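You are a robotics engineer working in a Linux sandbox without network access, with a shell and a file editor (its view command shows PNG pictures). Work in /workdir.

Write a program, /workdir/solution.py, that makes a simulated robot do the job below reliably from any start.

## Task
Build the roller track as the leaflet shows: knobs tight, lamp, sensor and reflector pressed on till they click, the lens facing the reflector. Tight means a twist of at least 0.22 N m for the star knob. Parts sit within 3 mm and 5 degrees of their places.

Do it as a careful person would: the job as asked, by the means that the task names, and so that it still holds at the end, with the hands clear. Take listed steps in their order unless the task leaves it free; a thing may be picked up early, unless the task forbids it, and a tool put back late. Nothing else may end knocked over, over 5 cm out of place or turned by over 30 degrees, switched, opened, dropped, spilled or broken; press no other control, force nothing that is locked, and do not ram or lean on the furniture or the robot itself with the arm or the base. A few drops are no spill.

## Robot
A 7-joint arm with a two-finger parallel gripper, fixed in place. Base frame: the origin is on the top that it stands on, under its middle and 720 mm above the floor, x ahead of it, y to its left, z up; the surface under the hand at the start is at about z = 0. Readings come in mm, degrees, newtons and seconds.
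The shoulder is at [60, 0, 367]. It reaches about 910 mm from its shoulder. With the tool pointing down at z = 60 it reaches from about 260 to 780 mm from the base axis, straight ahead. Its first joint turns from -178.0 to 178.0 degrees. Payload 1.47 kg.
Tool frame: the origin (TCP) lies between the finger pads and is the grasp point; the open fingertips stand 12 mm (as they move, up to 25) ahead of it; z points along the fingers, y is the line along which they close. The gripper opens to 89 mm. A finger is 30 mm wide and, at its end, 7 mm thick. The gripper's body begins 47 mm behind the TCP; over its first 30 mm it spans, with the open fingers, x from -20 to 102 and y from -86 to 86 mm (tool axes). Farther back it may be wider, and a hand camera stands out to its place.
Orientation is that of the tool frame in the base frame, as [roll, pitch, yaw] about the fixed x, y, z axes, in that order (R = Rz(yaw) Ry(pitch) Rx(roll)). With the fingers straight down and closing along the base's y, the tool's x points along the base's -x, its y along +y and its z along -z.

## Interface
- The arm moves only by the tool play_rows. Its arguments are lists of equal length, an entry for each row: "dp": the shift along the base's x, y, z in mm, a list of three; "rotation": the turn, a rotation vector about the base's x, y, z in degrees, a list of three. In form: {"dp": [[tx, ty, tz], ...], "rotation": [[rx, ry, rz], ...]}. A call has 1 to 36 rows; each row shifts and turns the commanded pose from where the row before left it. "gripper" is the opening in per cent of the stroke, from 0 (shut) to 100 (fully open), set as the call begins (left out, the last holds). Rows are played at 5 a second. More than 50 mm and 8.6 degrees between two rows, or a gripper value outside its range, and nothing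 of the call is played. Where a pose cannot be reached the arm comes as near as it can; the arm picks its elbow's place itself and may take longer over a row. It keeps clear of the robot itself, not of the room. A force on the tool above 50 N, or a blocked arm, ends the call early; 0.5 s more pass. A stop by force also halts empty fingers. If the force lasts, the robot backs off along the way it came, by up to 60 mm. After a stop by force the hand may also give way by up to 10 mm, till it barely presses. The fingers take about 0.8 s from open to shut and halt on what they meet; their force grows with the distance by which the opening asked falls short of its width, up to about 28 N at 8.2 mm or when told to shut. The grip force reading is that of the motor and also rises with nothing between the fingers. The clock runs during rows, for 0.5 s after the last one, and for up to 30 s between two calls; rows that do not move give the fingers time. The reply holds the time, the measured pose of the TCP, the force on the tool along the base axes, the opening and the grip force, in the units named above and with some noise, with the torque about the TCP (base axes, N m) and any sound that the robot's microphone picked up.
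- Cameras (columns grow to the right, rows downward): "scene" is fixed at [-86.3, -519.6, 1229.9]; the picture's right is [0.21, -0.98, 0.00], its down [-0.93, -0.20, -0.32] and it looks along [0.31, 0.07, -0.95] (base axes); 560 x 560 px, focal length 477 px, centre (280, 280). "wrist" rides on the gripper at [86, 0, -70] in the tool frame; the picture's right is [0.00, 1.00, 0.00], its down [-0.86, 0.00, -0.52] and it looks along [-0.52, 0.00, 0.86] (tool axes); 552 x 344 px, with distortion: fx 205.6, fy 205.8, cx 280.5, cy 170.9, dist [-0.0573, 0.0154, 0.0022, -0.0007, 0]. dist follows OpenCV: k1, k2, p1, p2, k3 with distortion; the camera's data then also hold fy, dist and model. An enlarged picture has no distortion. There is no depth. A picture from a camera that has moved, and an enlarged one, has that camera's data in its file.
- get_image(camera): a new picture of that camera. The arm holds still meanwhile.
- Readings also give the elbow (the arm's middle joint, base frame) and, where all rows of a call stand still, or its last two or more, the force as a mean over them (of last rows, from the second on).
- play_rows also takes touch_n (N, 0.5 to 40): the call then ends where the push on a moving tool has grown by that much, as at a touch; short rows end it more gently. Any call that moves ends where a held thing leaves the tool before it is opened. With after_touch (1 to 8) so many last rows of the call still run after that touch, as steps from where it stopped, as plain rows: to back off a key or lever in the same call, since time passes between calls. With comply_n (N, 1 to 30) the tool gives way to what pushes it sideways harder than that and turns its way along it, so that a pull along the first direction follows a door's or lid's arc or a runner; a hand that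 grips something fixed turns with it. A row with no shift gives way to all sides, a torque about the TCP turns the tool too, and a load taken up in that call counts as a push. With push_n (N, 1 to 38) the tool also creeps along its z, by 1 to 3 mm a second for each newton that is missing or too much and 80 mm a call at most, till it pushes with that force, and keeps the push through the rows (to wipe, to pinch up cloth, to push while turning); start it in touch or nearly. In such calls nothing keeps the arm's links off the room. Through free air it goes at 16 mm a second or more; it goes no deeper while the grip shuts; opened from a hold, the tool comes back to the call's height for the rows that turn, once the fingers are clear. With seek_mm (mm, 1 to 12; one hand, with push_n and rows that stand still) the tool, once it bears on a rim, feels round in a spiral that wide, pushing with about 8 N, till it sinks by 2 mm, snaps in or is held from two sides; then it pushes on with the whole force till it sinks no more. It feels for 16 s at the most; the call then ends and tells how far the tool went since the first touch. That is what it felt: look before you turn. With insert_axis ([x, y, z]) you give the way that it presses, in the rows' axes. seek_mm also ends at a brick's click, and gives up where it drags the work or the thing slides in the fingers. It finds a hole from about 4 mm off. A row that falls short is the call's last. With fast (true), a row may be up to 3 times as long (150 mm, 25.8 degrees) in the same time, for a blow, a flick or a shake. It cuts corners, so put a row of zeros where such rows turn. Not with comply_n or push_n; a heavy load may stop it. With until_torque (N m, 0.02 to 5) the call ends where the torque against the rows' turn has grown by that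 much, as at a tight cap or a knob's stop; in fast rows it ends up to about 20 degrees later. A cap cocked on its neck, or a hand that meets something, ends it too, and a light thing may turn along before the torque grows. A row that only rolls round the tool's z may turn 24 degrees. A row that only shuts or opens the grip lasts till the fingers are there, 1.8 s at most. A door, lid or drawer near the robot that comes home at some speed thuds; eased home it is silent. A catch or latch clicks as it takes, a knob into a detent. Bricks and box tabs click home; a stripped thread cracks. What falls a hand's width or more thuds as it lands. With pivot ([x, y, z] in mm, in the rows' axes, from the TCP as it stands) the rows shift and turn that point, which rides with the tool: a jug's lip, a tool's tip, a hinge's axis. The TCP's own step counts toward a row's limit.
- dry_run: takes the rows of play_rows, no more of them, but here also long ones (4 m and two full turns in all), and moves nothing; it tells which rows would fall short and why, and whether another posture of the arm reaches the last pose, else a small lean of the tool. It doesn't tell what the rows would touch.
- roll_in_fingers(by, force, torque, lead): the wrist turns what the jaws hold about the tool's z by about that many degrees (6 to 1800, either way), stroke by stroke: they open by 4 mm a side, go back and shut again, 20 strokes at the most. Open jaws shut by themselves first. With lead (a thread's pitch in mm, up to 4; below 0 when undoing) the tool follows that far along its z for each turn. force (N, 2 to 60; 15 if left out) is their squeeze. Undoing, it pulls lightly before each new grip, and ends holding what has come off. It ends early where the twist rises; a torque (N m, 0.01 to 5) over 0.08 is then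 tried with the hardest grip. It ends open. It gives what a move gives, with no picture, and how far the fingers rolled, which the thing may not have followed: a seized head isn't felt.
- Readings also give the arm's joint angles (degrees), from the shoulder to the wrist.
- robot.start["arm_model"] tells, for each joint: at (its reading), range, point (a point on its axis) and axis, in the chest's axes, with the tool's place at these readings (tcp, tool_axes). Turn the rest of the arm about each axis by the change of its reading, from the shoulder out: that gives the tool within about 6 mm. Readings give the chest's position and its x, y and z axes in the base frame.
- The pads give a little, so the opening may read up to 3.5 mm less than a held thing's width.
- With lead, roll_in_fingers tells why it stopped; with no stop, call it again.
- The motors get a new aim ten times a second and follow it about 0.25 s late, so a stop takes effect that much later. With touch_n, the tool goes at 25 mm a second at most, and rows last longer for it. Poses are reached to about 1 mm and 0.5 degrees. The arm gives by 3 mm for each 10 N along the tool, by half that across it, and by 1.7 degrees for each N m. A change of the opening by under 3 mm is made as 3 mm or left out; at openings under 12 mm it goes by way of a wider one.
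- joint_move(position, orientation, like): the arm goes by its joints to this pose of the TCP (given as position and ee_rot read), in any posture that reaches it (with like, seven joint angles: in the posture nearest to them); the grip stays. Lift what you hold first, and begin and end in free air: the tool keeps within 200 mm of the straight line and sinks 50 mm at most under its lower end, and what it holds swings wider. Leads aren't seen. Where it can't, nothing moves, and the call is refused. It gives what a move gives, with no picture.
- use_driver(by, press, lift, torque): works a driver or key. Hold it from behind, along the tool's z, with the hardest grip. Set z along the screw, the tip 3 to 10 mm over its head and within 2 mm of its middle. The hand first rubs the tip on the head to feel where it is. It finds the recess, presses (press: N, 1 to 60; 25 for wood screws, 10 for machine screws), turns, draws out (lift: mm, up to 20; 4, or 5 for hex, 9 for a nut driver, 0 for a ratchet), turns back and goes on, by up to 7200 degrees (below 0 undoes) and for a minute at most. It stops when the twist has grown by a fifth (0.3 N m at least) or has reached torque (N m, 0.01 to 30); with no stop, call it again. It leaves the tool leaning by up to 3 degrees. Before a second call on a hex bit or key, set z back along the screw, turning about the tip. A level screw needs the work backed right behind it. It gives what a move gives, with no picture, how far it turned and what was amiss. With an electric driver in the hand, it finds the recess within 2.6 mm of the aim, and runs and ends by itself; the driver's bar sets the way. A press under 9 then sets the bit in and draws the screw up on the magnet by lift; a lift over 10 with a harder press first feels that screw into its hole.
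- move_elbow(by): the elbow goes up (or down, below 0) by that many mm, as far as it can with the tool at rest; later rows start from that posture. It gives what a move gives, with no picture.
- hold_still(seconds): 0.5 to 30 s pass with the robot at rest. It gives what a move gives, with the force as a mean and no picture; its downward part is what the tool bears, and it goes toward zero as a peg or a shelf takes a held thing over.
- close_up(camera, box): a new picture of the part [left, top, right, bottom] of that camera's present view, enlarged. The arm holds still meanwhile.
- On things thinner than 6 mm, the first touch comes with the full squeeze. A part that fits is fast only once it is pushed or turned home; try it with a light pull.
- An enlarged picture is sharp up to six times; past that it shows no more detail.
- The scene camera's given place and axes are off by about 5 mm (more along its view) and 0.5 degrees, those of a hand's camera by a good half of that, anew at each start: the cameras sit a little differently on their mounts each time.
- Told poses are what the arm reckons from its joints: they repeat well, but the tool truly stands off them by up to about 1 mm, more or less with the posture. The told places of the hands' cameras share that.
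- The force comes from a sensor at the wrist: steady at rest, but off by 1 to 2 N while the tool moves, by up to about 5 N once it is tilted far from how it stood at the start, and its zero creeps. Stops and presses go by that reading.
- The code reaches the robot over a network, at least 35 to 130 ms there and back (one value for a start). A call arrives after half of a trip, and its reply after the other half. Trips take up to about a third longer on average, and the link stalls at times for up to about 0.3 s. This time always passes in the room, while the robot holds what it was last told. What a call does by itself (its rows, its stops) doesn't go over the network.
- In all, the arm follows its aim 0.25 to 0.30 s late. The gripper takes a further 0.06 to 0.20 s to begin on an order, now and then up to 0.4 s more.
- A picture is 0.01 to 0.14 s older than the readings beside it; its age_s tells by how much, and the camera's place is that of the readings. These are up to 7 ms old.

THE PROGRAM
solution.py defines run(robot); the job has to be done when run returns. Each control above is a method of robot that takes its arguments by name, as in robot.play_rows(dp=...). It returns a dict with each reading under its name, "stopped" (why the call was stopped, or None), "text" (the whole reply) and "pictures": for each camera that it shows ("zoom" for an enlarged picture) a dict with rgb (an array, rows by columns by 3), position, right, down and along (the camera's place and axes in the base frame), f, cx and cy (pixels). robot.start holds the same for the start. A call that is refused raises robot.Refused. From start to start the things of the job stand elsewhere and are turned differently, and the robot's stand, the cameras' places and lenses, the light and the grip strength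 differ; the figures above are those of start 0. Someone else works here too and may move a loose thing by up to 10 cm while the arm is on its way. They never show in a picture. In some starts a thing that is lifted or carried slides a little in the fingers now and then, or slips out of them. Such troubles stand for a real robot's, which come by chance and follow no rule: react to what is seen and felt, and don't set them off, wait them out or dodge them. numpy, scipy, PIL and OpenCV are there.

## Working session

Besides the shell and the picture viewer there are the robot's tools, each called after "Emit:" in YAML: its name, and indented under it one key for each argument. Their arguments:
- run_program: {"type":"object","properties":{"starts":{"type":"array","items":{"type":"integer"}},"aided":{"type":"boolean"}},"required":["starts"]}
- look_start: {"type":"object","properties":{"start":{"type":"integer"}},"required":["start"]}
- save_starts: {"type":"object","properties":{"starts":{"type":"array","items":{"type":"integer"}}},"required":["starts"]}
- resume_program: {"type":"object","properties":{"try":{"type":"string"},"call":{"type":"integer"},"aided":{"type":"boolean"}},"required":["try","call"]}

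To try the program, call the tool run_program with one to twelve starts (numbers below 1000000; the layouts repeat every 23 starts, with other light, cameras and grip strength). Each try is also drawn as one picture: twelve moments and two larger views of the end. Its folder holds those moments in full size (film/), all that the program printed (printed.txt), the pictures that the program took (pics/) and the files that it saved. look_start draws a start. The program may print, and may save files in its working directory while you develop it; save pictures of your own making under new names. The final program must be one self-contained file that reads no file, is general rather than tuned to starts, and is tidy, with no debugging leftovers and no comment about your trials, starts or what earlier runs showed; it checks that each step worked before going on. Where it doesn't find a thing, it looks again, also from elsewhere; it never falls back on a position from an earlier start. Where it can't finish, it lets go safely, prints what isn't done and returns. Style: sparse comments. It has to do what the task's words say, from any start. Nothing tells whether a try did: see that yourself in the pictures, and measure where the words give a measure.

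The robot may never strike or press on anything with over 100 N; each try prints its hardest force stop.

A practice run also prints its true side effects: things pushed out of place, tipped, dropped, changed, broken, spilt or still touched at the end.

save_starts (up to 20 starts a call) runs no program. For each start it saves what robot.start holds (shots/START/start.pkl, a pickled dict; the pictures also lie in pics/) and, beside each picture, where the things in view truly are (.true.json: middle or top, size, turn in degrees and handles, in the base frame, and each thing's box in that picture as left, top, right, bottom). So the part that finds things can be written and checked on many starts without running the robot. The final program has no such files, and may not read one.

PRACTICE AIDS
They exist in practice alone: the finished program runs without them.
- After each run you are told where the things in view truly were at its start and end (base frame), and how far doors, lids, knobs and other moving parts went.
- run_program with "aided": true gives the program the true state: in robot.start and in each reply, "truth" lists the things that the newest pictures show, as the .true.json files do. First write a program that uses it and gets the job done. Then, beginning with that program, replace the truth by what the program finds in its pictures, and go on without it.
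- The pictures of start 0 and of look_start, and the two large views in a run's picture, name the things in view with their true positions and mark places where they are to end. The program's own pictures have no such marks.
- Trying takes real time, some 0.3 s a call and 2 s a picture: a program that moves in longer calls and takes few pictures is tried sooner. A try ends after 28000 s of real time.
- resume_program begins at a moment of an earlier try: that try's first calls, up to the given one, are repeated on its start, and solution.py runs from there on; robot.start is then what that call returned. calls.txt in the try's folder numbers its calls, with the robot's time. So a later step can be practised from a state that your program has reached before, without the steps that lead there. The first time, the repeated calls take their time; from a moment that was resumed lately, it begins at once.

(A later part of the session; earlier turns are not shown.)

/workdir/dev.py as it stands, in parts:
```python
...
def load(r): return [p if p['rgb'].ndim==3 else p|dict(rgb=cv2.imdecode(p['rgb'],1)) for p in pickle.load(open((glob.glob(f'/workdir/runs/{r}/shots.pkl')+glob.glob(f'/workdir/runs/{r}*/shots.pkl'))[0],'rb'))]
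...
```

```bash
cd /workdir && sed -n 1,300p src/g_job.py
```

```text
# ---------------------------------------------------------------- the job

class Step:
    """A part's place on the frame, the height over it at which the part begins to go on, and at which it then rests."""

    def __init__(self, kind, place, lead_in, rest=0):
        self.kind, self.place, self.lead_in, self.rest = kind, place, lead_in, rest
        self.thing = None

    def holds(self, T):
        """Whether a part at a pose (in the frame's axes) is on this place, fastened or not."""
        offset, centre, period = inv(self.place) @ T, SHAPES[self.kind].centre, SYMMETRY.get(self.kind, 360)
        shift = put(offset, centre) - centre
        askew = max(angle(offset[:3, 2], Z), abs(wrap(heading(offset[:3, 0]), period)) * (period > 15))
        return norm(shift[:2]) < 3 and -3 < shift[2] < self.rest + 3 and askew < 5


def leaflet_steps():
    return ([Step("steel roller", flat(u, 0, TOP - 8, 90), 23) for u in SLOTS[:5]]
            + [Step("brake roller", flat(SLOTS[5], 0, TOP - 8, 90), 23)]
            + [Step("guide rail", flat(0, 80, TOP), 16), Step("guide rail", flat(0, -80, TOP, 180), 16)]
            + [Step("star knob", flat(u, v, TOP + 3), 13, THREAD) for u, v in STUDS]
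            + [Step("end stop", flat(PIN_U, 0, TOP, 90), 26),
               Step("reflector", flat(PEG_U, SIDE_V, TOP, 180), 15, 1),
               Step("light sensor", flat(PEG_U, -SIDE_V, TOP), 15, 1),
               Step("signal lamp", flat(SOCKET_U, SIDE_V, TOP), 12, 1)])


THREAD = 6.2  # mm, at one turn each
TIGHT = 0.22  # N m
CLICKING = ("reflector", "light sensor", "signal lamp")
FACINGS = (0, 25, -25, 90, 180, 270)
NUDGES = [(0, 0), (0, 0), (1.5, 0), (-1.5, 0), (0, 1.5), (0, -1.5)]


class Trouble(Exception):
    """A step didn't go as it should."""


class Job:
    def __init__(self, robot):
        self.arm = Arm(robot)
        self.kin = self.arm.kin
        self.steps = leaflet_steps()
        self.world = None
        self.held = self.grasp = self.in_hand = None
        self.focus = self.arm.T[:3, 3]
        self.radii = itertools.cycle((450, 520, 340))

    # ------------------------------------------------------------ looking

    def wide_views(self):
        width, height = self.arm.camera.size
        self.arm.wait()
        return [self.arm.picture((left, 0, left + 0.58 * width, 0.58 * height)) for left in (0, 0.42 * width)]

    def sweep(self, centre):
        """Wide pictures from high stops round the shoulder, with the camera first to one side and then to the other."""
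        arm, views, radius = self.arm, [], next(self.radii)
        bearing = np.clip(heading(centre - self.kin.shoulder), -90, 25)
        stops = [(bearing + b, radius, 380, 0, 0, 90) for b in (75, 45, 15, -15, -42)]
        stops += [(bearing + b, radius, 380, 0, 0, -90) for b in (-45, -15, 15, 45, 75)]
        if self.world:
            self.travel(self.kin.from_polar(*stops[0]), STROKE)
        else:
            arm.follow([shifted(arm.T, Z * (400 - arm.T[2, 3]))], opening=STROKE)
            arm.reposture(self.kin.from_polar(*stops[0]))
        for stop in stops:
            line = np.linspace(self.kin.polar(arm.T, arm.joints[6]), stop, 12)
            arm.follow([self.kin.from_polar(*x) for x in line[1:]])
            views += self.wide_views()
        return views

    def frame_views(self):
        """Close views of the frame from all sides."""
        arm, world, views = self.arm, self.world, []
        goals = [world.frame @ flat(u, 0, 170, yaw) @ pose(R=DOWN) for u, yaw in ((100, 90), (100, 0), (-40, 270), (-40, 180))]
        for goal in sorted((T for T in goals if world.posture(T) is not None), key=lambda T: world.posture(T)[6]):
            self.travel(goal, STROKE)
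            arm.wait()
            views.append(arm.picture(np.tile(arm.camera.size, 2) * [0.19, 0, 0.81, 0.62]))
        return views

    def survey(self):
        arm = self.arm
        scene = View(arm.robot.start["pictures"]["scene"])
        blue = np.argwhere(scene.rgb[..., 2] > 1.5 * scene.rgb[..., 0] + 10)[:, ::-1]
        guesses = [np.median(scene.on_level(blue, TOP), 0)] if len(blue) > 50 else []
        for centre in guesses + [self.kin.from_polar(b, 400, 0, 0, 0, 0)[:3, 3] for b in (-30, -90, 25)]:
            views = self.sweep(centre)
            arm.table[:] = table_colour(views, centre)
            frame = find_frame(views, centre)
            if frame is not None:
                break
        else:
            raise Trouble("the frame isn't in sight")
        ground = Ground(views, frame)
        self.world = world = World(self.kin, frame, ground, find_fixtures(ground, frame))
        chart = Chart(views, world.middle, 640, 3, world.masks())
        for kind in KINDS:
            world.things += find_parts(chart, ground, kind, world.bodies())
        ground.explain(world.bodies())
        close = nearest_views(views, FRAME, frame, []) + self.frame_views()
        world.frame = calibrate(close, frame, 4, blockers=[(t.shape, t.T) for t in world.things])[0]
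        log("  frame", world.frame[:2, 3], heading(world.frame[:3, 0]))
        self.hunt(views, world.middle, 640)

    def hunt(self, views, centre, half):
        """Looks for the missing parts in pictures of a region, and examines what may be one."""
        world = self.world
        for kind in filter(world.missing, KINDS):
            chart = Chart(views, centre, half, 4, world.masks())
            for thing in search(chart, kind, world.bodies(), world.missing(kind) + 3, world.ground.holds(chart.xy)):
                if world.missing(kind) and thing.score > 0.2 and clearance(thing.centre[None], world.bodies()[1:], 1) > 0:
                    world.things.append(thing)
                    self.examine(thing)
        world.ground.explain(world.bodies())
        log("  known", [(t.kind.split()[-1], *t.centre.round().astype(int).tolist(), round(heading(t.T[:3, 0])), round(float(t.score), 2)) for t in world.loose()])

    def update(self, views, centre, half):
        """Brings the loose things up to date with new pictures of a region."""
        world = self.world
        for thing in world.loose():
            others = world.bodies(thing)
            if sum(shown(view, thing.shape, thing.T, others) > 0.7 for view in views) > 1:
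                seen = match(views, thing.kind, [thing.T], others, 5)
                log(f"  check {thing.kind} {seen.centre.round()} score {seen.score:.2f}")
                if seen.score < 0.3:
                    world.things.remove(thing)
        self.hunt(views, centre, half)

    def look_round(self, place):
        """Looks at what has changed round a place, and over the whole table if a part is still missing."""
        offset, views = (place - self.kin.shoulder)[:2], []
        for spin in np.array([80, -80]) * (1 if self.arm.joints[6] > 0 else -1):
            self.travel(self.kin.from_polar(heading(offset), np.clip(norm(offset), 340, 580), 310, 0, 0, spin), STROKE)
            views += self.wide_views()
        self.update(views, place, 300)
        if any(map(self.world.missing, KINDS)):
            self.update(self.sweep(self.world.middle), self.world.middle, 640)

    def examine(self, thing):
        """Finds out from three sides how a thing lies. If it isn't there, it counts as missing."""
        arm, world, views, reach = self.arm, self.world, [], thing.shape.radius + 25
        for T in list(world.viewpoints(thing.centre))[::1 if arm.joints[6] < 0 else -1]:
            self.travel(T, STROKE)
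            arm.wait()
            views.append(arm.look(thing.centre + corners((-reach, reach), (-reach, reach), [0])))
        found = search(Chart(views, thing.centre, reach + 35, 3, world.masks()), thing.kind, world.bodies(thing), 2) if views else []
        thing.sure = bool(found) and found[0].score > 0.42
        if thing.sure:
            thing.T, thing.score = found[0].T, found[0].score
        else:
            world.things.remove(thing)
        log(f"  examined {thing.kind} {thing.centre.round(1)} up {thing.T[2, :3].round(2)} yaw {heading(thing.T[:3, 0]):.0f} {[round(float(t.score), 2) for t in found]}")
        for view in views: show(view, [(thing.shape, thing.T)])  #dbg
        return thing.sure

    def make_sure(self, thing):
        if not thing.sure and not self.examine(thing):
            raise Trouble(f"the {thing.kind} isn't where it was")

    def close_view(self, thing):
        self.arm.wait()
        return self.arm.look(put(thing.T, swept(thing.shape.vertices, X, [-12, 12])))

    def sight(self, thing):
        """Updates a loose thing's pose from close by; tells whether it was clearly seen."""
        view = self.close_view(thing)
        yaws = {"star knob": (0, 30), "reflector": FACINGS, "light sensor": FACINGS}.get(thing.kind, [0]) if thing.T[2, 2] > 0.99 else [0]
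        seen = match([view], thing.kind, [thing.T @ flat(0, 0, 0, yaw) for yaw in yaws], self.world.bodies(thing), 7)
        log(f"  sight {thing.kind} {seen.centre.round(1)} moved {untwist(inv(thing.T) @ seen.T).round(1)} score {seen.score:.2f}")
        show(view, [(thing.shape, seen.T)])
        if seen.score > KINDS[thing.kind].clear:
            thing.T = seen.T
        return seen.score > KINDS[thing.kind].clear

    def inspect(self):
        """Updates the held part's pose in the hand; it may have slid between the pads."""
        arm, thing = self.arm, self.held
        arm.wait()
        self.check_grip()
        T = arm.T @ self.in_hand
        view = arm.look(put(T, swept(thing.shape.vertices, Z, [-8, 8])))
        about = pose(put(T, self.grasp.hold.centre), arm.T[:3, :3])
        tilt = 2 if thing.shape.radius > 40 else 0
        fits = []
        for spread, reach, doubt in (([2, 0.8, 1.5, 0, tilt, 0.4], 3, 0), ([4, 0.8, 4, 0, 6, 0.4], 6, 0.07), ([6, 0.8, 8, 0, 12, 0.4], 12, 0.12)):
            found, quality, _ = fit([view], thing.shape, T, spread, reach, about=about)
            fits.append((quality * np.sqrt(agreement([view], thing.shape, found)) - doubt, found))
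            log(f"  in hand {thing.kind} change {untwist(inv(about) @ found @ inv(T) @ about)[[0, 1, 2, 4]].round(1)} score {fits[-1][0] + doubt:.2f}")
        found = max(fits, key=lambda row: row[0])[1]
        show(view, [(thing.shape, found)])
        slide = untwist(inv(about) @ found @ inv(T) @ about) * [1, 0, 1, 0, 1, 0]
        thing.T = about @ twist(slide) @ inv(about) @ T
        self.in_hand = inv(arm.T) @ thing.T

    def confirm(self, step, views):
        """Checks that a fitted part sits in its place; if it doesn't, it counts as loose again."""
        world, thing = self.world, step.thing
        others = world.bodies(thing)
        views = nearest_views(views, thing.shape, thing.T, others, 2)
        T, quality, _ = fit(views, thing.shape, thing.T, [2, 2, 0, 0, 0, 30 if thing.kind == "star knob" else 2], 3, others)
        tones = agreement(views, thing.shape, T, others) if views else 0
        log(f"  confirm {thing.kind} off {untwist(inv(thing.T) @ T).round(1)} quality {quality:.2f} tones {tones:.2f}")
        for view in views[:len(views) == 1]: show(view, [(thing.shape, T)])  #dbg
        if quality * np.sqrt(tones) > 0.3 and step.holds(inv(world.frame) @ T):
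            return
        self.focus = thing.centre
        if not self.examine(thing) or not step.holds(inv(world.frame) @ thing.T):
            step.thing, thing.fitted = None, False
            raise Trouble(f"the {step.kind} doesn't sit in its place")

    # ------------------------------------------------------------ moving

    def is_lost(self):
        return self.held and self.arm.width < 0.4 * self.grasp.hold.width

    def check_grip(self):
        if self.is_lost():
            self.focus = self.arm.T[:3, 3]
            raise Trouble(f"the {self.held.kind} slipped out")

    def move(self, path, step, **options):
        """A move through free air."""
        stop = self.arm.follow(path, step, **options)
        self.check_grip()
        if stop:
            raise Trouble(stop)

    def travel(self, goal, opening=None):
        arm = self.arm
        load = hand_points(round(max(arm.width, opening or 0)), False)
        if self.held:
            load = np.vstack([load, put(self.in_hand, part_points(self.held.kind))])
        path = self.world.route(arm.T, arm.joints[6], goal, load, self.world.bodies(self.held))
        if path is None:
            raise Trouble("there is no clear way")
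        self.move(path, 32 if self.held else 42, opening=opening)
        if abs(arm.joints[2]) > 25:
            arm.call("move_elbow", by=200)
        if row_count(arm.T, goal, 20) > 0.3:
            raise Trouble("the arm fell short")

    def drag(self, thing, T, shift):
        """Presses the shut fingertips on a thing and draws it along the table."""
        arm, before = self.arm, thing.T
        self.travel(shifted(T, 50 * Z), 0)
        thing.sure = self.sight(thing)
        self.make_sure(thing)
        T = shifted(T, thing.centre - put(before, thing.shape.centre))
        self.travel(shifted(T, 50 * Z), 0)
        thing.sure = False
        arm.follow([shifted(T, 15 * Z), shifted(T, -5 * Z)], 8, touch_n=3)
        if abs(arm.T[2, 3] - T[2, 3]) < 4:
            count = int(norm(shift) / 4)
            arm.push(9, 4)
            arm.rows([shift / count] * count, push_n=9, insert_axis=[0, 0, -1])
            thing.T = shifted(thing.T, shift)
        self.move([shifted(arm.T, 50 * Z)], 12)

    def make_room(self, thing, target):
        """Where a thing is hard to grip, drags it clear or takes a neighbour away."""
        world = self.world
        for _ in range(3):
            self.make_sure(thing)
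            grasp = world.grasp(thing, target)
            cost = grasp.cost - RIGHTING * thing.rest[1] if grasp else 40
            if drag := world.drag(thing, target, cost):
                log(f"  drag {thing.kind} cost {cost:.1f} by {drag[1].round()}")
                self.drag(thing, *drag)
            elif other := world.obstacle(thing, target, cost):
                log(f"  obstacle {other.kind} for {thing.kind} cost {cost:.1f}")
                self.pick(other)
                self.park()
            else:
                break

    def approach(self, thing, target):
        """Brings the open hand over a thing; gives the grasp."""
        arm, doubts = self.arm, 0
        self.focus = thing.centre
        self.make_room(thing, target)
        for looks in range(6):
            self.make_sure(thing)
            grasp = self.world.grasp(thing, target, near=arm.T)
            if grasp is None:
                thing.sure = False
                raise Trouble(f"there is no way to grip the {thing.kind}")
            log(f"  grasp {thing.kind} cost {grasp.cost:.1f} hold {grasp.hold.centre} open {grasp.opening} direct {grasp.direct} z {grasp.T[:3, 2].round(2)} rest {grasp.rest[1]}")
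            if looks and row_count(arm.T, grasp.above, 12) < 1.6:
                break
            self.travel(grasp.above, grasp.opening)
            if not self.sight(thing):
                thing.sure, doubts = doubts > 0, doubts + 1
        return grasp

    def take(self, thing, grasp):
        arm, thing.sure = self.arm, False
        thing.failed.append(grasp.T)
```

```bash
cd /workdir && sed -n 301,570p src/g_job.py; cat ls.py
```

```text
        if row_count(arm.T, grasp.above, 12) > 1.6:
            self.travel(grasp.above, grasp.opening)
        self.move([grasp.above], 15, opening=grasp.opening)
        arm.follow([between(grasp.above, grasp.T, 0.4)], 12, touch_n=6) or arm.follow([grasp.T], 12, touch_n=6)
        if norm(arm.T[:3, 3] - grasp.T[:3, 3]) > 3:
            raise Trouble("the fingers met something")
        arm.grip(0)
        if not 0.6 * grasp.hold.width < arm.width < grasp.hold.width + 12:
            arm.grip(grasp.opening)
            raise Trouble(f"the fingers missed the {thing.kind}")
        self.held, self.grasp, self.in_hand = thing, grasp, grasp.in_hand

    def lift(self, shift):
        """Lifts the held part; if it is caught, lets go of it where it was."""
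        arm, start = self.arm, self.arm.T
        stop = arm.follow([shifted(start, shift)], 12, touch_n=12)
        self.check_grip()
        if stop:
            arm.follow([start], 8, touch_n=15)
            self.release()
            raise Trouble("a part is caught")

    def pick(self, thing, target=None):
        """Takes a thing up; tells whether it can be fitted at the target in that grip."""
        grasp = self.approach(thing, target)
        self.take(thing, grasp)
        self.lift(BACK_OFF * grasp.lift)
        thing.failed.clear()
        self.inspect()
        return grasp.direct

    def release(self, spare=12):
        arm = self.arm
        self.held.T, self.held = arm.T @ self.in_hand, None
        arm.grip(self.grasp.hold.width + spare)
        arm.follow([shifted(arm.T, -60 * arm.T[:3, 2])], 18)

    def park(self):
        """Sets the held part down on the bare table, upright or a turn nearer to it."""
        arm, thing, ground = self.arm, self.held, self.world.ground
        for _ in range(3):
            plan = self.world.parking(thing, self.in_hand, self.grasp)
            if plan is None:
                break
            T, place = plan
            log(f"  park {thing.kind} at {place[:3, 3].round()} up {place[2, :3].round(1)} z {T[:3, 2].round(2)}")
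            self.focus = place[:3, 3]
            self.travel(shifted(T, 50 * Z))
            self.inspect()
            T = tool_poses(thing.kind, self.in_hand, place)[0]
            self.move([shifted(T, 50 * Z)], 10)
            arm.follow([shifted(T, -8 * Z)], 8, touch_n=4)
            self.check_grip()
            if arm.T[2, 3] - T[2, 3] < 12:
                self.release(20)
                thing.T, thing.sure = place, self.grasp.rest[1] == 0
                return
            ground.unknown |= ground.chart.covered([(thing.bulk, place)], [10], 40)
            ground.explain([])
            self.move([shifted(T, 90 * Z)], 14)
        raise Trouble(f"there is no room to set the {thing.kind} down")

    def recover(self):
        """Frees the hand after a trouble and looks at what has happened."""
        arm, place = self.arm, self.focus
        if self.is_lost():
            self.world.things.remove(self.held)
            self.held = None
        if self.held:
            self.lift(Z * np.clip(150 - arm.T[2, 3], 1, 50))
            self.inspect()
            self.park()
        elif arm.T[2, 3] < 140:
            arm.follow([shifted(arm.T, -50 * arm.T[:3, 2])], 12, touch_n=12)
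        self.look_round(place)

    # ------------------------------------------------------------ fitting

    def lower(self, step):
        """Sets the held part onto its place, feeling for the way in."""
        arm, world, thing = self.arm, self.world, self.held
        target = world.frame @ step.place
        self.focus = target[:3, 3]
        cost, T = world.seating(thing, self.in_hand, self.grasp.hold.width, target, arm.joints[6])
        if cost == np.inf:
            raise Trouble(f"the {thing.kind} can't be fitted in this grip")
        self.travel(shifted(T, (step.lead_in + 22) * Z))
        for nudge in NUDGES:
            self.inspect()
            T = min(tool_poses(thing.kind, self.in_hand, target @ flat(*nudge)), key=lambda V: row_count(V, arm.T, 1e3))
            if world.posture(T) is None:
                break
            self.move([shifted(T, (step.lead_in + 14) * Z)], 10)
            arm.follow([shifted(T, -5 * Z)], 3, touch_n=4)
            log("  touch", (arm.T @ self.in_hand)[:3, 3] - target[:3, 3])
            if arm.T[2, 3] - T[2, 3] > step.rest + 2.5:
                arm.push(7, 8, comply_n=1)
                log("  felt", (arm.T @ self.in_hand)[:3, 3] - target[:3, 3])
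            self.check_grip()
            if arm.T[2, 3] - T[2, 3] < step.rest + 3:
                return
            self.lift((T[2, 3] + step.lead_in + 22 - arm.T[2, 3]) * Z)
        raise Trouble(f"the {thing.kind} won't go on")

    def is_fast(self):
        """Tries the held part with a light pull."""
        arm = self.arm
        arm.rows([Z] * 4)
        stop = arm.rows([Z] * 5, touch_n=3)
        arm.wait()
        log("  pull", arm.force, stop)
        return arm.force[2] < -2.2

    def press(self):
        arm = self.arm
        for force in (12, 19, 25, 31, 37):
            if any("snap" in sound or "click" in sound for sound in arm.sounds):
                return
            arm.push(force, 8)
        if not arm.sounds and not self.is_fast():
            raise Trouble(f"the {self.held.kind} doesn't click on")

    def twist_home(self, axis):
        """Turns a seated knob on in small steps, till it is well tight or the pads begin to ride over its lobes; gives the twist."""
        arm, width, twists, peak = self.arm, self.arm.width, [0, 0], 0
        for count in range(14):
            arm.swivel(axis, 3, 3)
            twists.append(arm.twist)
            level = np.median(twists[-3:])
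            peak = max(peak, level)
            if level > 1.4 * TIGHT or arm.width > width + 0.8 or (count > 4 and level < 0.07):
                break
        log("  twists", twists[2:], arm.width)
        return peak

    def tighten(self, step):
        """Screws the held knob down, stroke by stroke."""
        arm = self.arm
        target = self.world.frame @ step.place
        axis = target[:3, 3]
        start, span = self.world.stroke(self.held, self.grasp.in_hand, shifted(target, 1.5 * Z))
        if not span:
            raise Trouble("there is no room to turn the knob")

        def turned():
            return (heading(start[:3, 0]) - heading(arm.T[:3, 0]) + 45) % 360 - 45

        arm.swivel(axis, span - turned(), 8, push_n=5, comply_n=2, insert_axis=[0, 0, -1], until_torque=0.2)
        seated, twists = False, []
        for _ in range(int(360 * (THREAD + 2) / span) + 5):
            used = turned()
            if used > span - 42 or twists:
                arm.grip(44)
                arm.swivel(axis, -60 * round(used / 60), 22, fast=True)
                used -= 60 * round(used / 60)
                arm.follow([flat(*axis[:2], 0, -used) @ flat(*-axis[:2]) @ start], 10)
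                arm.grip(0)
                if not 26 < arm.width < 37:
                    raise Trouble("the knob came off")
            if seated:
                twists.append(self.twist_home(axis))
                if twists[-1] > 1.15 * TIGHT or sum(t >= TIGHT for t in twists) > 1:
                    return
                seated = twists[-1] > 0.1
            else:
                if SHORT: return  #dbg
                seated = arm.swivel(axis, span - used, 8, span / 360, until_torque=0.12) or arm.twist > 0.1
                log(f"  turned from {used:.0f} twist {arm.twist} width {arm.width} {seated}")
        raise Trouble("the knob doesn't get tight")

    def choose(self, step):
        """The loose part that is best taken for a step."""
        world, best, worst = self.world, None, np.inf
        things = sorted(world.loose(step.kind), key=lambda t: norm(t.centre - self.arm.T[:3, 3]))
        if not things:
            raise Trouble(f"the {step.kind} isn't in sight")
        for thing in [t for t in things if world.in_frame(t)] or things:
            grasp = len(things) > 1 and world.grasp(thing, world.frame @ step.place, worst=min(worst, 12))
            cost = grasp.cost if grasp else 50 + len(thing.failed)
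            if cost < worst:
                best, worst = thing, cost - 2
        return best

    def retake(self, thing, target):
        """Grips a part that is on its place but may not be fast; a knob, where a stroke begins."""
        grasp = self.approach(thing, target)
        if thing.kind == "star knob":
            start = self.world.stroke(thing, grasp.in_hand, target)[0]
            yaw = 60 * round(wrap(heading(start[:3, 0]) - heading(grasp.T[:3, 0])) / 60)
            grasp.T = flat(*thing.centre[:2], 0, yaw) @ flat(*-thing.centre[:2]) @ grasp.T
        self.take(thing, grasp)

    def install(self, step):
        world, target = self.world, self.world.frame @ step.place
        thing, fastened = self.choose(step), step.kind == "star knob" or step.kind in CLICKING
        self.focus = thing.centre
        self.make_sure(thing)
        self.arm.sounds.clear()
        if not step.holds(inv(world.frame) @ thing.T):
            for _ in range(6):
                if self.pick(thing, target):
                    break
                self.park()
            else:
                raise Trouble(f"there is no grip for fitting the {step.kind}")
            self.arm.sounds.clear()
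            self.lower(step)
        elif fastened:
            self.retake(thing, target)
        if fastened:
            self.tighten(step) if step.kind == "star knob" else self.press()
        if self.held:
            self.release()
        step.thing, thing.fitted, thing.T = thing, True, target
        self.confirm(step, [self.close_view(thing)])

    def clear_frame(self, step):
        """Takes away what lies in or on the frame; one part for this step can stay."""
        inside = sorted(filter(self.world.in_frame, self.world.loose()), key=lambda t: t.kind == step.kind)
        for thing in inside:
            if (thing is not inside[-1] or thing.kind != step.kind) and self.world.in_frame(thing):
                self.pick(thing)
                self.park()

    def review(self):
        views = self.frame_views()
        for step in self.steps:
            self.confirm(step, views)

    def build(self):
        if not self.world:  #dbg
            self.survey()
        troubles, troubled = collections.Counter(), False
        while True:
            step = next((step for step in self.steps if not step.thing), None)
            try:
                if troubled:
                    self.recover()
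                if not troubled: checkpoint(self, sum(bool(s.thing) for s in self.steps))  #dbg
                if step is None:
                    return self.review()
                self.clear_frame(step)
                self.install(step)
                troubled = False
            except Trouble as trouble:
                log("TROUBLE", trouble)
                troubles[step] += 1
                troubled = True
                if troubles[step] > 8:
                    raise

    def finish(self):
        """Lets go of whatever is held and lifts the hand clear."""
        arm = self.arm
        if self.held:
            arm.follow([shifted(arm.T, -arm.T[2, 3] * Z)], 10, touch_n=4)
            self.release()
        arm.follow([shifted(arm.T, Z * max(220 - arm.T[2, 3], 0))], 25)


def run(robot):
    job = Job(robot)
    try:
        job.build()
    except (Trouble, robot.Refused) as trouble:
        left = [step.kind for step in job.steps if not step.thing]
        print(f"Stopped, because {trouble}. Not fitted: {', '.join(left)}.")
    job.finish()
import sys,glob,re
f=glob.glob(f'runs/{sys.argv[1]}/log.txt')[0]; a=sys.argv[2] if len(sys.argv)>2 else ''; b=sys.argv[3] if len(sys.argv)>3 else None
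on=not a; hand=[]; pic=0; last=None
for l in open(f):
    l=l.rstrip()
    if a and not on and re.search(a,l): on=True
    elif on and b and re.search(b,l): break
    if l.startswith('    # '): pic=l.split()[-1]; continue
    if not on: continue
    if l.startswith('    . '):
        m=re.search(r'q\[[^\]]*\](.*)',l); t=m.group(1).strip()
        t=re.sub(r"\{'stops so far[^}]*\}",'',t)
        if t and 'move_' not in l and 'as much as was asked' not in t and 'torque grew' not in t: print('   !',l.split()[1],t[:150])
        continue
    if l.startswith('  in hand'):
        m=re.search(r'change \[(.*)\] score (.*)',l); hand.append((float(m.group(2))-(0,.07,.12)[len(hand)],len(hand),m.group(1).split(),m.group(2)))
        if len(hand)==3: h=max(hand); print(f'  hand#{pic} H{h[1]} {" ".join(h[2])} {h[3]}'); hand=[]
        continue
    if re.match(r'\s+(cand|check|calibrate|leaflet|tray|turned from)|  File|    [a-z~^]',l): continue
    if l.startswith('  known'): print(' known',len(re.findall(r"\('",l))); continue
    l=re.sub(r'(\d\.\d)\d{3,}',r'\1',l); l=re.sub(r'\s+',' ',l).replace('[ ','[')
    if l.startswith(' grasp'):
        k=l.split(' cost')[0]
        if last==k: continue
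        last=k
    elif not l.startswith(' sight'): last=None
    print(re.sub(r'^ (sight|confirm)',rf' \1#{pic}',l)[:(420 if 'known' in l else 170)])
```

```bash
cd /workdir && grep -E '^    \. ' runs/017_start6/log.txt | head -60 | sed -E 's/F\[[^]]*\] T\[[^]]*\]//' | cut -c1-230
```

```text
    . 1.6 play_ [0.0 0.0 108.0] {'gripper': 100.0} p[440.6 301.3 400.2] r[179.9 0.0 -180.0]  w89.0/0.0 q[26 1 13 104 0 75 -142]  
    . 7.0 joint  {} p[247.3 409.4 380.1] r[180.0 0.2 -24.4]  w89.0/0.0 q[62 -5 3 114 0 71 89]  
    . 7.8 play_ [-0.0 -0.3 -0.1] {} p[247.1 409.3 379.9] r[179.9 -0.3 -24.9]  w89.0/0.0 q[62 -5 3 114 0 71 90]  
    . 8.8 hold_  {'seconds': 0.5} p[247.1 409.3 379.9] r[179.9 -0.3 -24.9]  w89.0/0.1 q[62 -5 3 114 0 71 90]  
    . 11.2 play_ [179.7 -148.6 0.1] {} p[427.2 259.7 379.2] r[179.8 0.2 -54.5]  w89.0/0.1 q[46 -5 -10 114 -1 71 90]  
    . 12.3 hold_  {'seconds': 0.5} p[426.8 260.1 379.3] r[179.9 0.1 -54.5]  w89.0/0.1 q[46 -5 -10 114 -1 71 90]  
    . 14.7 play_ [81.2 -217.8 0.7] {} p[508.6 41.5 380.9] r[-179.7 0.3 -84.5]  w89.0/0.1 q[29 -6 -23 114 -2 71 92]  
    . 15.7 hold_  {'seconds': 0.5} p[508.5 41.9 380.7] r[-179.8 0.3 -84.5]  w89.0/0.0 q[29 -6 -23 114 -2 71 92]  
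    . 18.1 play_ [-39.3 -229.2 -0.7] {} p[468.1 -187.4 380.1] r[179.9 0.0 -114.8]  w89.0/0.1 q[18 -7 -41 114 -5 72 94]  
    . 19.2 hold_  {'seconds': 0.5} p[468.3 -186.9 380.1] r[179.9 -0.1 -114.7]  w89.0/0.0 q[18 -7 -41 114 -5 72 94]  
    . 21.5 play_ [-128.7 -165.8 -0.1] {} p[339.7 -353.1 380.2] r[-179.9 0.0 -141.4]  w89.0/0.1 q[7 -10 -55 114 -8 72 97]  
    . 22.6 hold_  {'seconds': 0.5} p[339.5 -352.6 380.0] r[-180.0 -0.1 -141.4]  w89.0/0.0 q[7 -10 -55 114 -8 72 97]  
    . 28.4 play_ [-18.8 -14.2 0.0] {} p[321.0 -366.9 380.4] r[-179.9 -0.2 35.3]  w89.0/0.1 q[36 -34 -73 112 -33 81 -63]  
    . 29.5 hold_  {'seconds': 0.5} p[320.8 -367.0 380.3] r[-179.9 -0.2 35.1]  w89.0/0.1 q[36 -34 -73 112 -33 81 -63]  
    . 31.8 play_ [148.4 179.7 -0.3] {} p[469.6 -186.6 380.0] r[179.9 0.1 65.8]  w89.0/0.0 q[62 -28 -73 113 -27 77 -68]  
    . 32.9 hold_  {'seconds': 0.5} p[469.2 -187.0 379.9] r[179.9 0.0 65.8]  w89.0/0.2 q[62 -28 -73 113 -27 77 -68]  
    . 35.2 play_ [38.8 229.3 0.1] {} p[508.0 42.4 379.4] r[-179.9 0.4 95.2]  w89.0/0.1 q[86 -21 -71 113 -21 75 -73]  
    . 36.3 hold_  {'seconds': 0.5} p[508.0 42.4 379.7] r[-179.9 0.4 95.2]  w89.0/0.1 q[86 -21 -71 113 -21 75 -73]  
    . 38.7 play_ [-81.2 218.3 0.3] {} p[427.2 260.6 379.7] r[-179.8 0.1 125.3]  w89.0/0.0 q[106 -14 -65 114 -13 73 -79]  
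    . 39.8 hold_  {'seconds': 0.5} p[427.2 260.5 379.7] r[-179.8 0.0 125.2]  w89.0/0.1 q[106 -14 -65 114 -13 73 -79]  
    . 42.1 play_ [-179.9 148.6 0.3] {} p[246.9 409.0 380.2] r[179.9 -0.1 155.3]  w89.0/0.1 q[121 -9 -52 114 -8 72 -84]  
    . 43.2 hold_  {'seconds': 0.5} p[246.8 408.9 380.0] r[179.9 -0.2 155.2]  w89.0/0.0 q[120 -9 -52 114 -8 72 -84]  
    . 60.8 play_ [201.6 -456.3 -210.0] {'gripper': 100.0} p[448.2 -47.1 169.5] r[179.8 0.0 135.7]  w89.0/0.0 q[87 -23 -96 143 -36 40 -116]  
    . 61.9 move_  {'by': 200} p[448.5 -47.4 169.7] r[179.8 0.1 135.6]  w89.0/0.2 q[89 -14 -98 144 -24 36 -125]  {'out of reach approached as far as the arm can': 'row 1'}
    . 63.0 hold_  {'seconds': 0.5} p[448.5 -47.2 169.7] r[179.8 0.1 135.6]  w89.0/0.0 q[89 -14 -98 144 -24 36 -125]  
    . 66.7 play_ [99.0 -99.1 0.3] {'gripper': 100.0} p[547.5 -147.0 169.5] r[180.0 -0.4 44.9]  w89.0/0.2 q[124 -26 -139 118 -24 44 -45]  
    . 67.7 move_  {'by': 200} p[547.7 -146.6 169.7] r[180.0 -0.4 44.9]  w89.0/0.0 q[133 -23 -148 119 -18 42 -50]  {'out of reach approached as far as the arm can': 'row 1'}
    . 68.8 hold_  {'seconds': 0.5} p[547.5 -146.6 169.5] r[180.0 -0.4 45.0]  w89.0/0.0 q[133 -23 -148 119 -18 42 -50]  
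    . 72.2 play_ [0.0 0.3 0.5] {'gripper': 100.0} p[547.6 -146.5 169.6] r[-179.6 0.2 -45.1]  w89.0/0.1 q[136 -23 -152 119 -15 42 39]  
    . 73.5 move_  {'by': 200} p[548.0 -146.2 170.5] r[-179.9 0.1 -45.1]  w89.0/0.1 q[156 -20 -173 119 -4 41 31]  {'out of reach approached as far as the arm can': 'row 1'}
    . 74.5 hold_  {'seconds': 0.5} p[548.0 -146.1 170.1] r[-179.9 0.1 -45.0]  w89.0/0.0 q[156 -20 -173 119 -4 41 31]  
    . 78.0 play_ [-99.6 98.7 -0.1] {'gripper': 100.0} p[448.6 -47.5 169.7] r[-179.8 0.2 -134.9]  w89.0/0.1 q[137 -2 -144 145 -2 33 129]  
    . 78.9 move_  {'by': 200} p[448.6 -47.7 169.8] r[-179.8 0.2 -134.8]  w89.0/0.1 q[137 -2 -144 145 -2 33 129]  {'out of reach approached as far as the arm can': 'row 1'}
    . 80.0 hold_  {'seconds': 0.5} p[448.6 -47.7 169.8] r[-179.8 0.2 -134.8]  w89.0/0.2 q[137 -2 -144 145 -2 33 129]  
    . 83.1 play_ [120.8 -111.8 -41.0] {'gripper': 34.8} p[569.0 -159.7 128.1] r[179.7 0.1 -127.5]  w31.4/0.1 q[137 -32 -153 113 -22 40 125]  
    . 84.2 move_  {'by': 200} p[568.9 -159.2 128.4] r[179.8 0.2 -127.5]  w31.4/0.0 q[147 -30 -164 113 -12 39 118]  {'out of reach approached as far as the arm can': 'row 1'}
    . 85.3 hold_  {'seconds': 0.5} p[568.8 -159.2 128.3] r[179.8 0.1 -127.5]  w31.4/0.0 q[147 -30 -164 113 -12 39 118]  
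    . 86.7 play_ [0.5 -0.9 0.5] {'gripper': 34.8} p[570.0 -160.0 129.1] r[179.8 0.1 -126.3]  w31.4/0.1 q[147 -30 -164 113 -13 39 118]  
    . 88.6 play_ [-0.7 -0.1 -30.3] {'touch_n': 6} p[568.8 -159.9 98.7] r[-179.8 0.2 -126.2]  w31.4/0.0 q[140 -35 -157 113 -22 36 124]  
    . 91.2 play_ [0.6 -0.1 -44.9] {'touch_n': 6} p[568.9 -160.6 54.1] r[-179.9 0.0 -126.3]  w31.4/0.0 q[137 -43 -154 111 -32 33 131]  
    . 92.6 play_ [0.0 0.0 0.0] {'gripper': 0.0} p[568.9 -160.2 53.9] r[-179.9 0.0 -126.8]  w9.0/28.2 q[137 -43 -154 111 -32 33 131]  
    . 96.3 play_ [0.0 0.0 75.0] {'touch_n': 12} p[569.4 -160.7 128.2] r[-179.9 0.1 -126.8]  w9.0/28.0 q[132 -34 -148 112 -27 41 128]  
    . 97.3 hold_  {'seconds': 0.5} p[569.4 -160.7 128.0] r[-179.9 0.1 -126.8]  w9.0/27.6 q[132 -34 -148 112 -27 41 128]  
    . 101.4 play_ [-152.3 -235.4 -23.9] {} p[416.8 -395.3 104.5] r[-180.0 -0.3 -60.1]  w9.0/27.6 q[96 -39 -142 112 -36 41 37]  
    . 102.5 move_  {'by': 200} p[417.7 -395.8 104.6] r[-180.0 -0.3 -59.5]  w9.0/27.9 q[112 -34 -159 113 -20 36 25]  {'out of reach approached as far as the arm can': 'row 1'}
    . 103.6 hold_  {'seconds': 0.5} p[417.3 -395.9 104.4] r[-180.0 -0.3 -59.6]  w9.0/27.6 q[112 -34 -159 113 -20 36 25]  
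    . 104.6 play_ [-0.4 0.1 -0.0] {} p[416.7 -395.2 104.7] r[179.7 0.1 -60.0]  w9.0/28.1 q[110 -34 -157 113 -22 37 27]  
    . 107.7 play_ [0.2 -0.6 -58.3] {'touch_n': 4} p[416.7 -396.1 54.1] r[-180.0 -0.2 -60.0]  w9.0/28.2 q[110 -42 -158 112 -28 32 31] stopped in row 10: the force on the tool changed by as much as was asked; the commanded pose now 
    . 108.9 play_ [0.0 0.0 0.0] {'gripper': 32.6} p[416.7 -396.1 54.0] r[-180.0 -0.2 -60.1]  w28.8/0.1 q[110 -42 -158 112 -28 32 31]  
    . 110.7 play_ [-0.1 0.2 60.0] {} p[416.9 -396.2 114.3] r[-179.8 -0.1 -60.1]  w28.8/0.1 q[105 -34 -152 113 -24 39 29]  
    . 116.4 play_ [-2.1 369.5 -10.8] {'gripper': 43.8} p[413.9 -26.9 103.2] r[-179.9 -0.6 -80.2]  w38.7/0.0 q[135 -11 -143 152 -21 20 92]  
    . 117.3 move_  {'by': 200} p[413.7 -27.1 103.1] r[180.0 -0.6 -80.2]  w38.7/0.0 q[135 -11 -143 152 -21 20 92]  {'out of reach approached as far as the arm can': 'row 1'}
    . 118.4 hold_  {'seconds': 0.5} p[413.7 -27.1 103.1] r[180.0 -0.6 -80.2]  w38.7/0.1 q[135 -11 -143 152 -21 20 92]  
    . 120.5 play_ [1.6 0.5 0.9] {'gripper': 43.8} p[416.1 -27.0 104.6] r[179.8 -1.0 -80.7]  w38.7/0.0 q[136 -11 -144 152 -22 21 93]  
    . 122.5 play_ [-0.7 -0.3 -30.6] {'touch_n': 6} p[415.2 -27.0 73.3] r[-179.9 -1.3 -80.3]  w38.7/0.0 q[142 -18 -153 150 -36 16 103]  
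    . 124.3 play_ [0.3 -1.2 -44.3] {'touch_n': 6} p[415.5 -28.4 53.8] r[-179.8 -1.4 -80.3]  w38.7/0.1 q[142 -23 -154 148 -47 15 112] stopped in row 4: the force on the tool changed by as much as was asked; the commanded pose now l
    . 127.1 play_ [-0.4 1.2 50.0] {'touch_n': 12} p[414.8 -26.4 103.5] r[-179.9 -1.3 -80.3]  w38.7/0.1 q[128 -12 -137 152 -28 21 97]  
    . 129.1 play_ [0.2 -1.5 206.5] {'gripper': 100.0} p[414.7 -27.8 309.5] r[-179.8 -0.1 -84.5]  w89.0/0.1 q[129 29 -138 140 21 64 62]  
    . 130.5 move_  {'by': 200} p[414.7 -28.0 309.8] r[-179.9 -0.1 -84.5]  w89.0/0.0 q[163 22 -168 141 5 60 76]  {'out of reach approached as far as the arm can': 'row 1'}
    . 131.6 hold_  {'seconds': 0.5} p[414.8 -27.9 310.0] r[-179.9 -0.1 -84.5]  w89.0/0.0 q[163 22 -168 141 5 60 76]  
```

```bash
cd /workdir && for s in 0 2 3 4 5; do echo == $s; grep -E '^    \. ' runs/017_start$s/log.txt | head -4 | sed -E 's/F\[[^]]*\] T\[[^]]*\]//' | cut -c1-200; done; python3 - <<'E'
import pickle,glob,numpy as np
for f in sorted(glob.glob('/workdir/shots/*/start.pkl'),key=lambda s:int(s.split('/')[-2])):
    d=pickle.load(open(f,'rb')); print(f.split('/')[-2], d['position'], d['ee_rot'], d['joint angles'])
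E
```

```text
== 0
    . 1.7 play_ [0.0 0.0 110.3] {'gripper': 100.0} p[34.9 -426.3 400.1] r[180.0 0.0 180.0]  w89.0/0.0 q[-94 -10 0 116 0 74 87]  
    . 4.7 joint  {} p[505.6 67.2 380.3] r[179.8 0.2 -81.3]  w89.0/0.0 q[6 -5 2 114 0 72 90]  
    . 5.6 play_ [-0.4 -0.3 -0.3] {} p[504.1 66.6 379.9] r[-179.6 -0.3 -81.9]  w89.0/0.0 q[6 -6 2 115 0 71 90]  
    . 6.7 hold_  {'seconds': 0.5} p[504.3 66.6 380.0] r[-179.6 -0.2 -81.9]  w89.0/0.1 q[6 -6 2 115 0 71 90]  
== 2
    . 0.8 play_ [0.0 0.0 34.2] {'gripper': 100.0} p[242.0 -445.9 400.1] r[-179.9 0.0 -180.0]  w88.9/0.0 q[-68 0 0 104 0 75 112]  
    . 3.1 joint  {} p[507.1 49.7 379.1] r[-180.0 0.0 -83.9]  w88.9/0.1 q[5 -5 2 114 0 71 90]  
    . 4.0 play_ [0.2 -0.8 0.9] {} p[507.3 48.5 381.4] r[-180.0 -0.1 -83.9]  w88.9/0.0 q[5 -5 2 114 0 72 90]  
    . 5.1 hold_  {'seconds': 0.5} p[507.2 48.5 381.3] r[-180.0 -0.1 -83.9]  w88.9/0.0 q[5 -5 2 114 0 72 90]  
== 3
    . 1.0 play_ [0.0 0.0 44.3] {'gripper': 100.0} p[411.4 60.5 399.3] r[-180.0 0.1 -180.0]  w88.7/0.1 q[83 -48 -51 126 -35 89 -136]  
    . 6.2 joint  {} p[459.6 206.3 379.9] r[179.9 -0.3 -62.8]  w88.7/0.1 q[32 -5 -4 114 -1 71 91]  
    . 7.0 play_ [0.5 -0.1 0.1] {} p[460.8 205.8 379.7] r[180.0 0.4 -62.7]  w88.7/0.1 q[32 -5 -4 114 0 71 90]  
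    . 8.0 hold_  {'seconds': 0.5} p[460.7 206.0 379.8] r[180.0 0.4 -62.7]  w88.7/0.0 q[32 -5 -4 114 0 71 90]  
== 4
    . 1.1 play_ [0.0 0.0 47.1] {'gripper': 100.0} p[113.3 -344.5 400.0] r[-179.9 0.0 -179.9]  w88.8/0.0 q[-88 -26 5 129 2 76 96]  
    . 4.2 joint  {} p[482.5 154.2 379.8] r[179.8 0.0 -70.3]  w88.8/0.0 q[17 -5 3 114 0 72 90]  
    . 5.1 play_ [0.3 -0.4 0.2] {} p[482.3 153.7 379.6] r[-179.7 0.0 -69.8]  w88.8/0.0 q[17 -6 3 115 0 71 90]  
    . 6.2 hold_  {'seconds': 0.5} p[482.4 153.7 379.7] r[-179.7 0.0 -69.8]  w88.8/0.1 q[17 -6 3 115 0 71 90]  
== 5
    . 1.6 play_ [0.0 0.0 105.6] {'gripper': 100.0} p[462.1 10.6 400.7] r[-179.9 0.0 -180.0]  w88.8/0.0 q[70 -30 -55 119 -25 80 -157]  
    . 7.2 joint  {} p[494.9 117.9 380.3] r[-179.8 0.1 -74.9]  w88.8/0.0 q[20 -5 -4 114 0 71 90]  
    . 8.0 play_ [-0.7 -0.1 -0.3] {} p[494.0 117.3 379.8] r[179.7 0.0 -74.9]  w88.8/0.0 q[20 -5 -4 114 0 72 90]  
    . 9.0 hold_  {'seconds': 0.5} p[494.0 117.3 379.7] r[179.7 0.0 -74.9]  w88.8/0.0 q[20 -5 -4 114 0 72 90]  
0 [35.0, -427.3, 289.7] [180.0, 0.0, 180.0] [-95.3, -5.4, 1.9, 129.4, 0.2, 56.0, 86.5]
1 [285.3, -398.0, 279.3] [180.0, 0.0, -180.0] [-60.1, 0.7, -0.3, 124.3, 0.0, 54.9, 119.6]
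2 [241.7, -446.2, 365.8] [180.0, 0.0, -180.0] [-68.6, 1.0, 0.9, 109.3, -0.1, 69.6, 112.2]
3 [411.9, 60.4, 355.7] [-180.0, 0.0, -180.0] [82.9, -48.8, -55.1, 131.8, -38.4, 83.1, -135.0]
4 [113.3, -345.3, 352.9] [-180.0, 0.0, -179.9] [-88.1, -24.6, 6.0, 136.3, 2.7, 68.2, 96.2]
5 [462.4, 10.3, 294.4] [-179.9, 0.0, -180.0] [72.8, -27.3, -65.1, 132.5, -28.0, 62.8, -156.0]
6 [440.8, 301.9, 292.0] [179.9, 0.0, -180.0] [26.3, 5.2, 12.4, 116.9, -1.2, 58.1, -140.7]
7 [453.6, -181.3, 309.0] [180.0, 0.1, -179.9] [-41.6, -6.0, 16.4, 126.4, 2.0, 59.3, 153.6]
8 [446.5, -122.2, 366.8] [-180.0, -0.1, 180.0] [-102.8, -46.7, 63.9, 121.5, 40.9, 85.1, 127.4]
9 [443.1, -134.1, 361.7] [180.0, 0.0, 180.0] [-105.4, -48.1, 64.5, 122.0, 42.4, 85.3, 124.7]
10 [433.1, -163.4, 372.2] [-180.0, 0.0, -179.9] [-53.6, -15.2, 26.9, 123.5, 7.3, 70.3, 149.9]
11 [46.1, -397.9, 377.9] [180.0, 0.0, 180.0] [-95.1, -15.4, 2.8, 124.5, 0.8, 70.9, 87.3]
```

```bash
cd /workdir && grep -n -B2 -A1 -E 'above 50|too high|force on the tool (is|was|rose|reached)|50 N' runs/017_start0/log.txt | cut -c1-420 | head -30; cat runs/017_start0/printed.txt | cut -c1-400 | head; ls runs/017_start0/film; python3 -c "
import json;d=json.load(open('/workdir/shots/0/pics/000_scene.true.json'));print(json.dumps(d)[:2500])"
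```

```text
303-   lump steel roller [ 264. -342.   67.] up [ 0.04 -0.    1.  ] fill 0.51 score 0.14 others [(0.11, 0), (0.06, 0), (0.05, 0)]
304-  known [('rail', 421, -753, 11, -142, 0.94), ('rail', 356, -371, 11, -90, 0.85), ('stop', 170, -669, 22, 18, 0.83), ('roller', 351, -79, 21, 0, 0.91), ('lamp', 244, -781, 26, 0, 0.81), ('sensor', -17, -360, 25, 0, 0.75), ('reflector', 587, -492, 27, -87, 0.72), ('knob', -43, -552, 18, 28, 0.93), ('knob', 76, -483, 18, 24, 0.9), ('knob', 66, -406, 18, 35, 0.82), ('knob', -17, -460, 18, 0, 0.69)]
305:    . 342.9 play_ [236.0 281.4 71.1] {'gripper': 100.0} p[563.3 54.4 375.4] r[179.9 -0.1 -83.2] F[-0.1 0.2 -0.4] T[-0.01 -0.01 -0.01] w89.0/0.0 q[-43 9 52 102 -7 73 95] stopped in row 12: the force on the tool passed its limit at 50 N (the readings are from after the stop); the commanded pose is now the measured one {'stopped in row 12': 'the force on the tool passed its limit at 50 N (the readings are from after
306:TROUBLE stopped in row 12: the force on the tool passed its limit at 50 N (the readings are from after the stop); the commanded pose is now the measured one
307-    . 345.8 play_ [-225.6 -250.8 -65.4] {'gripper': 100.0} p[337.6 -196.5 310.7] r[179.7 0.2 -115.2] F[-0.3 0.5 -0.6] T[-0.06 -0.03 -0.01] w89.0/0.0 q[-62 -26 24 143 12 62 70]  
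--
471-   lump steel roller [ 233. -212.   16.] up [-0.   -0.01  1.  ] fill 0.67 score 0.00 others []
472-  known [('rail', 421, -753, 11, -142, 0.94), ('rail', 356, -371, 11, -90, 0.85), ('stop', 170, -669, 22, 18, 0.83), ('roller', 351, -79, 21, 0, 0.91), ('lamp', 244, -781, 26, 0, 0.81), ('sensor', -17, -360, 25, 0, 0.75), ('reflector', 587, -492, 27, -87, 0.72), ('knob', -43, -552, 18, 28, 0.93), ('knob', 76, -483, 18, 24, 0.9), ('knob', 66, -406, 18, 35, 0.82), ('knob', -17, -460, 18, 0, 0.69)]
473:    . 497.6 play_ [235.9 282.1 70.4] {'gripper': 100.0} p[564.0 56.3 375.9] r[-179.8 0.0 -83.2] F[-1.8 -0.1 0.5] T[0.03 -0.21 -0.01] w89.0/0.1 q[-32 7 41 102 -5 72 93] stopped in row 12: the force on the tool passed its limit at 50 N (the readings are from after the stop); the commanded pose is now the measured one {'stopped in row 12': 'the force on the tool passed its limit at 50 N (the readings are from after 
474:TROUBLE stopped in row 12: the force on the tool passed its limit at 50 N (the readings are from after the stop); the commanded pose is now the measured one
475-    . 500.5 play_ [-226.3 -252.7 -65.9] {'gripper': 100.0} p[337.0 -196.2 309.4] r[179.8 0.0 -115.4] F[-0.5 0.4 -0.2] T[-0.05 -0.06 0.0] w89.0/0.1 q[-52 -25 16 143 7 62 74]  
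--
650-   lump steel roller [ 233. -210.   16.] up [-0.02  0.09  1.  ] fill 0.69 score 0.00 others []
651-  known [('rail', 421, -753, 11, -142, 0.94), ('rail', 356, -371, 11, -90, 0.85), ('stop', 170, -669, 22, 18, 0.83), ('roller', 351, -79, 21, 0, 0.91), ('lamp', 244, -781, 26, 0, 0.81), ('sensor', -17, -360, 25, 0, 0.75), ('reflector', 587, -492, 27, -87, 0.72), ('knob', -43, -552, 18, 28, 0.93), ('knob', 76, -483, 18, 24, 0.9), ('knob', 66, -406, 18, 35, 0.82), ('knob', -17, -460, 18, 0, 0.69)]
652:    . 667.9 play_ [235.2 281.8 69.9] {'gripper': 100.0} p[567.1 69.5 379.8] r[-176.4 0.8 -84.0] F[-2.2 -1.0 0.4] T[0.12 -0.21 -0.05] w89.0/0.0 q[-27 4 36 105 -2 68 93] stopped in row 12: the force on the tool passed its limit at 50 N (the readings are from after the stop); the commanded pose is now the measured one {'stopped in row 12': 'the force on the tool passed its limit at 50 N (the readings are from after 
653:TROUBLE stopped in row 12: the force on the tool passed its limit at 50 N (the readings are from after the stop); the commanded pose is now the measured one
654-    . 670.8 play_ [-229.4 -265.9 -69.8] {'gripper': 100.0} p[337.9 -199.4 308.2] r[178.1 -0.3 -115.0] F[0.0 -0.2 -0.7] T[0.05 0.01 -0.03] w89.0/0.0 q[-47 -23 11 142 4 62 76]  
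FAILED Trouble("the steel roller isn't in sight") 4
00_0s.png
01_22s.png
02_68s.png
03_92s.png
04_119s.png
05_174s.png
06_216s.png
07_306s.png
08_383s.png
09_485s.png
10_677s.png
11_746s.png
{"time_s": 0.0, "things": [{"name": "steel roller", "centre": [63.0, -297.0, 15.0], "size": [30.0, 134.0, 30.0], "yaw": 29.0, "tilt": 0, "foot_top_z": [0.0, 30.0], "box": [201, 356, 214, 367]}, {"name": "steel roller", "centre": [195.0, -17.0, 21.0], "size": [30.0, 134.0, 30.0], "yaw": -90.0, "tilt": 0, "foot_top_z": [6.0, 36.0], "box": [112, 265, 129, 304]}, {"name": "steel roller", "centre": [195.0, -79.0, 21.0], "size": [30.0, 134.0, 30.0], "yaw": -90.0, "tilt": 0, "foot_top_z": [6.0, 36.0], "box": [129, 269, 151, 309]}, {"name": "steel roller", "centre": [428.0, 110.0, 15.0], "size": [30.0, 134.0, 30.0], "yaw": 74.0, "tilt": 0, "foot_top_z": [0.0, 30.0], "box": [85, 185, 116, 224]}, {"name": "steel roller", "centre": [351.0, -17.0, 21.0], "size": [30.0, 134.0, 30.0], "yaw": -90.0, "tilt": 0, "foot_top_z": [6.0, 36.0], "box": [123, 214, 146, 258]}, {"name": "brake roller", "centre": [351.0, -79.0, 21.0], "size": [30.0, 134.0, 30.0], "yaw": -90.0, "tilt": 0, "foot_top_z": [6.0, 36.0], "box": [145, 218, 167, 263]}, {"name": "guide rail", "centre": [356.0, -370.0, 11.0], "size": [290.0, 44.0, 22.0], "yaw": -90.0, "tilt": 0, "foot_top_z": [0.0, 22.0], "box": [209, 243, 314, 271]}, {"name": "guide rail", "centre": [422.0, -752.0, 11.0], "size": [290.0, 44.0, 22.0], "yaw": -142.0, "tilt": 0, "foot_top_z": [0.0, 22.0], "box": [369, 218, 437, 315]}, {"name": "end stop", "centre": [171.0, -669.0, 23.0], "size": [24.0, 100.0, 45.0], "yaw": -72.0, "tilt": 0, "foot_top_z": [0.0, 45.0], "box": [350, 325, 369, 368]}, {"name": "star knob", "centre": [233.0, -309.0, 18.0], "size": [34.0, 30.0, 35.0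], "yaw": -79.0, "tilt": 0, "foot_top_z": [0.0, 35.0], "box": [221, 290, 234, 302]}, {"name": "star knob", "centre": [-42.0, -552.0, 18.0], "size": [34.0, 30.0, 35.0], "yaw": 148.0, "tilt": 0, "foot_top_z": [0.0, 35.0], "box": [291, 415, 305, 430]}, {"name": "star knob", "centre": [66.0, -405.0, 18.0], "size": [34.0, 30.0, 35.0], "yaw": -145.0, "tilt": 0, "foot_top_z": [0.0, 35.0]}, {"name": "star knob", "centre": [76.0, -483.0, 18.0], "size": [34.0, 30.0, 35.0], "yaw": 144.0, "tilt": 0, "foot_top_z": [0.0, 35.0]}, {"name": "light sensor", "centre": [232.0, -375.0, 25.0], "size": [22.0, 37.0, 50.0], "yaw": -17.0, "tilt": 0, "foot_top_z": [0.0, 50.0], "box": [244, 294, 259, 309]}, {"name": "reflector", "centre": [579.0, -490.0, 27.0], "size": [30.0, 22.0, 54.0], "yaw": 94.0, "tilt": 0, "foot_top_z": [0.0, 54.0], "box": [313, 186, 325, 202]}, {"name": "signal lamp", "centre": [
```

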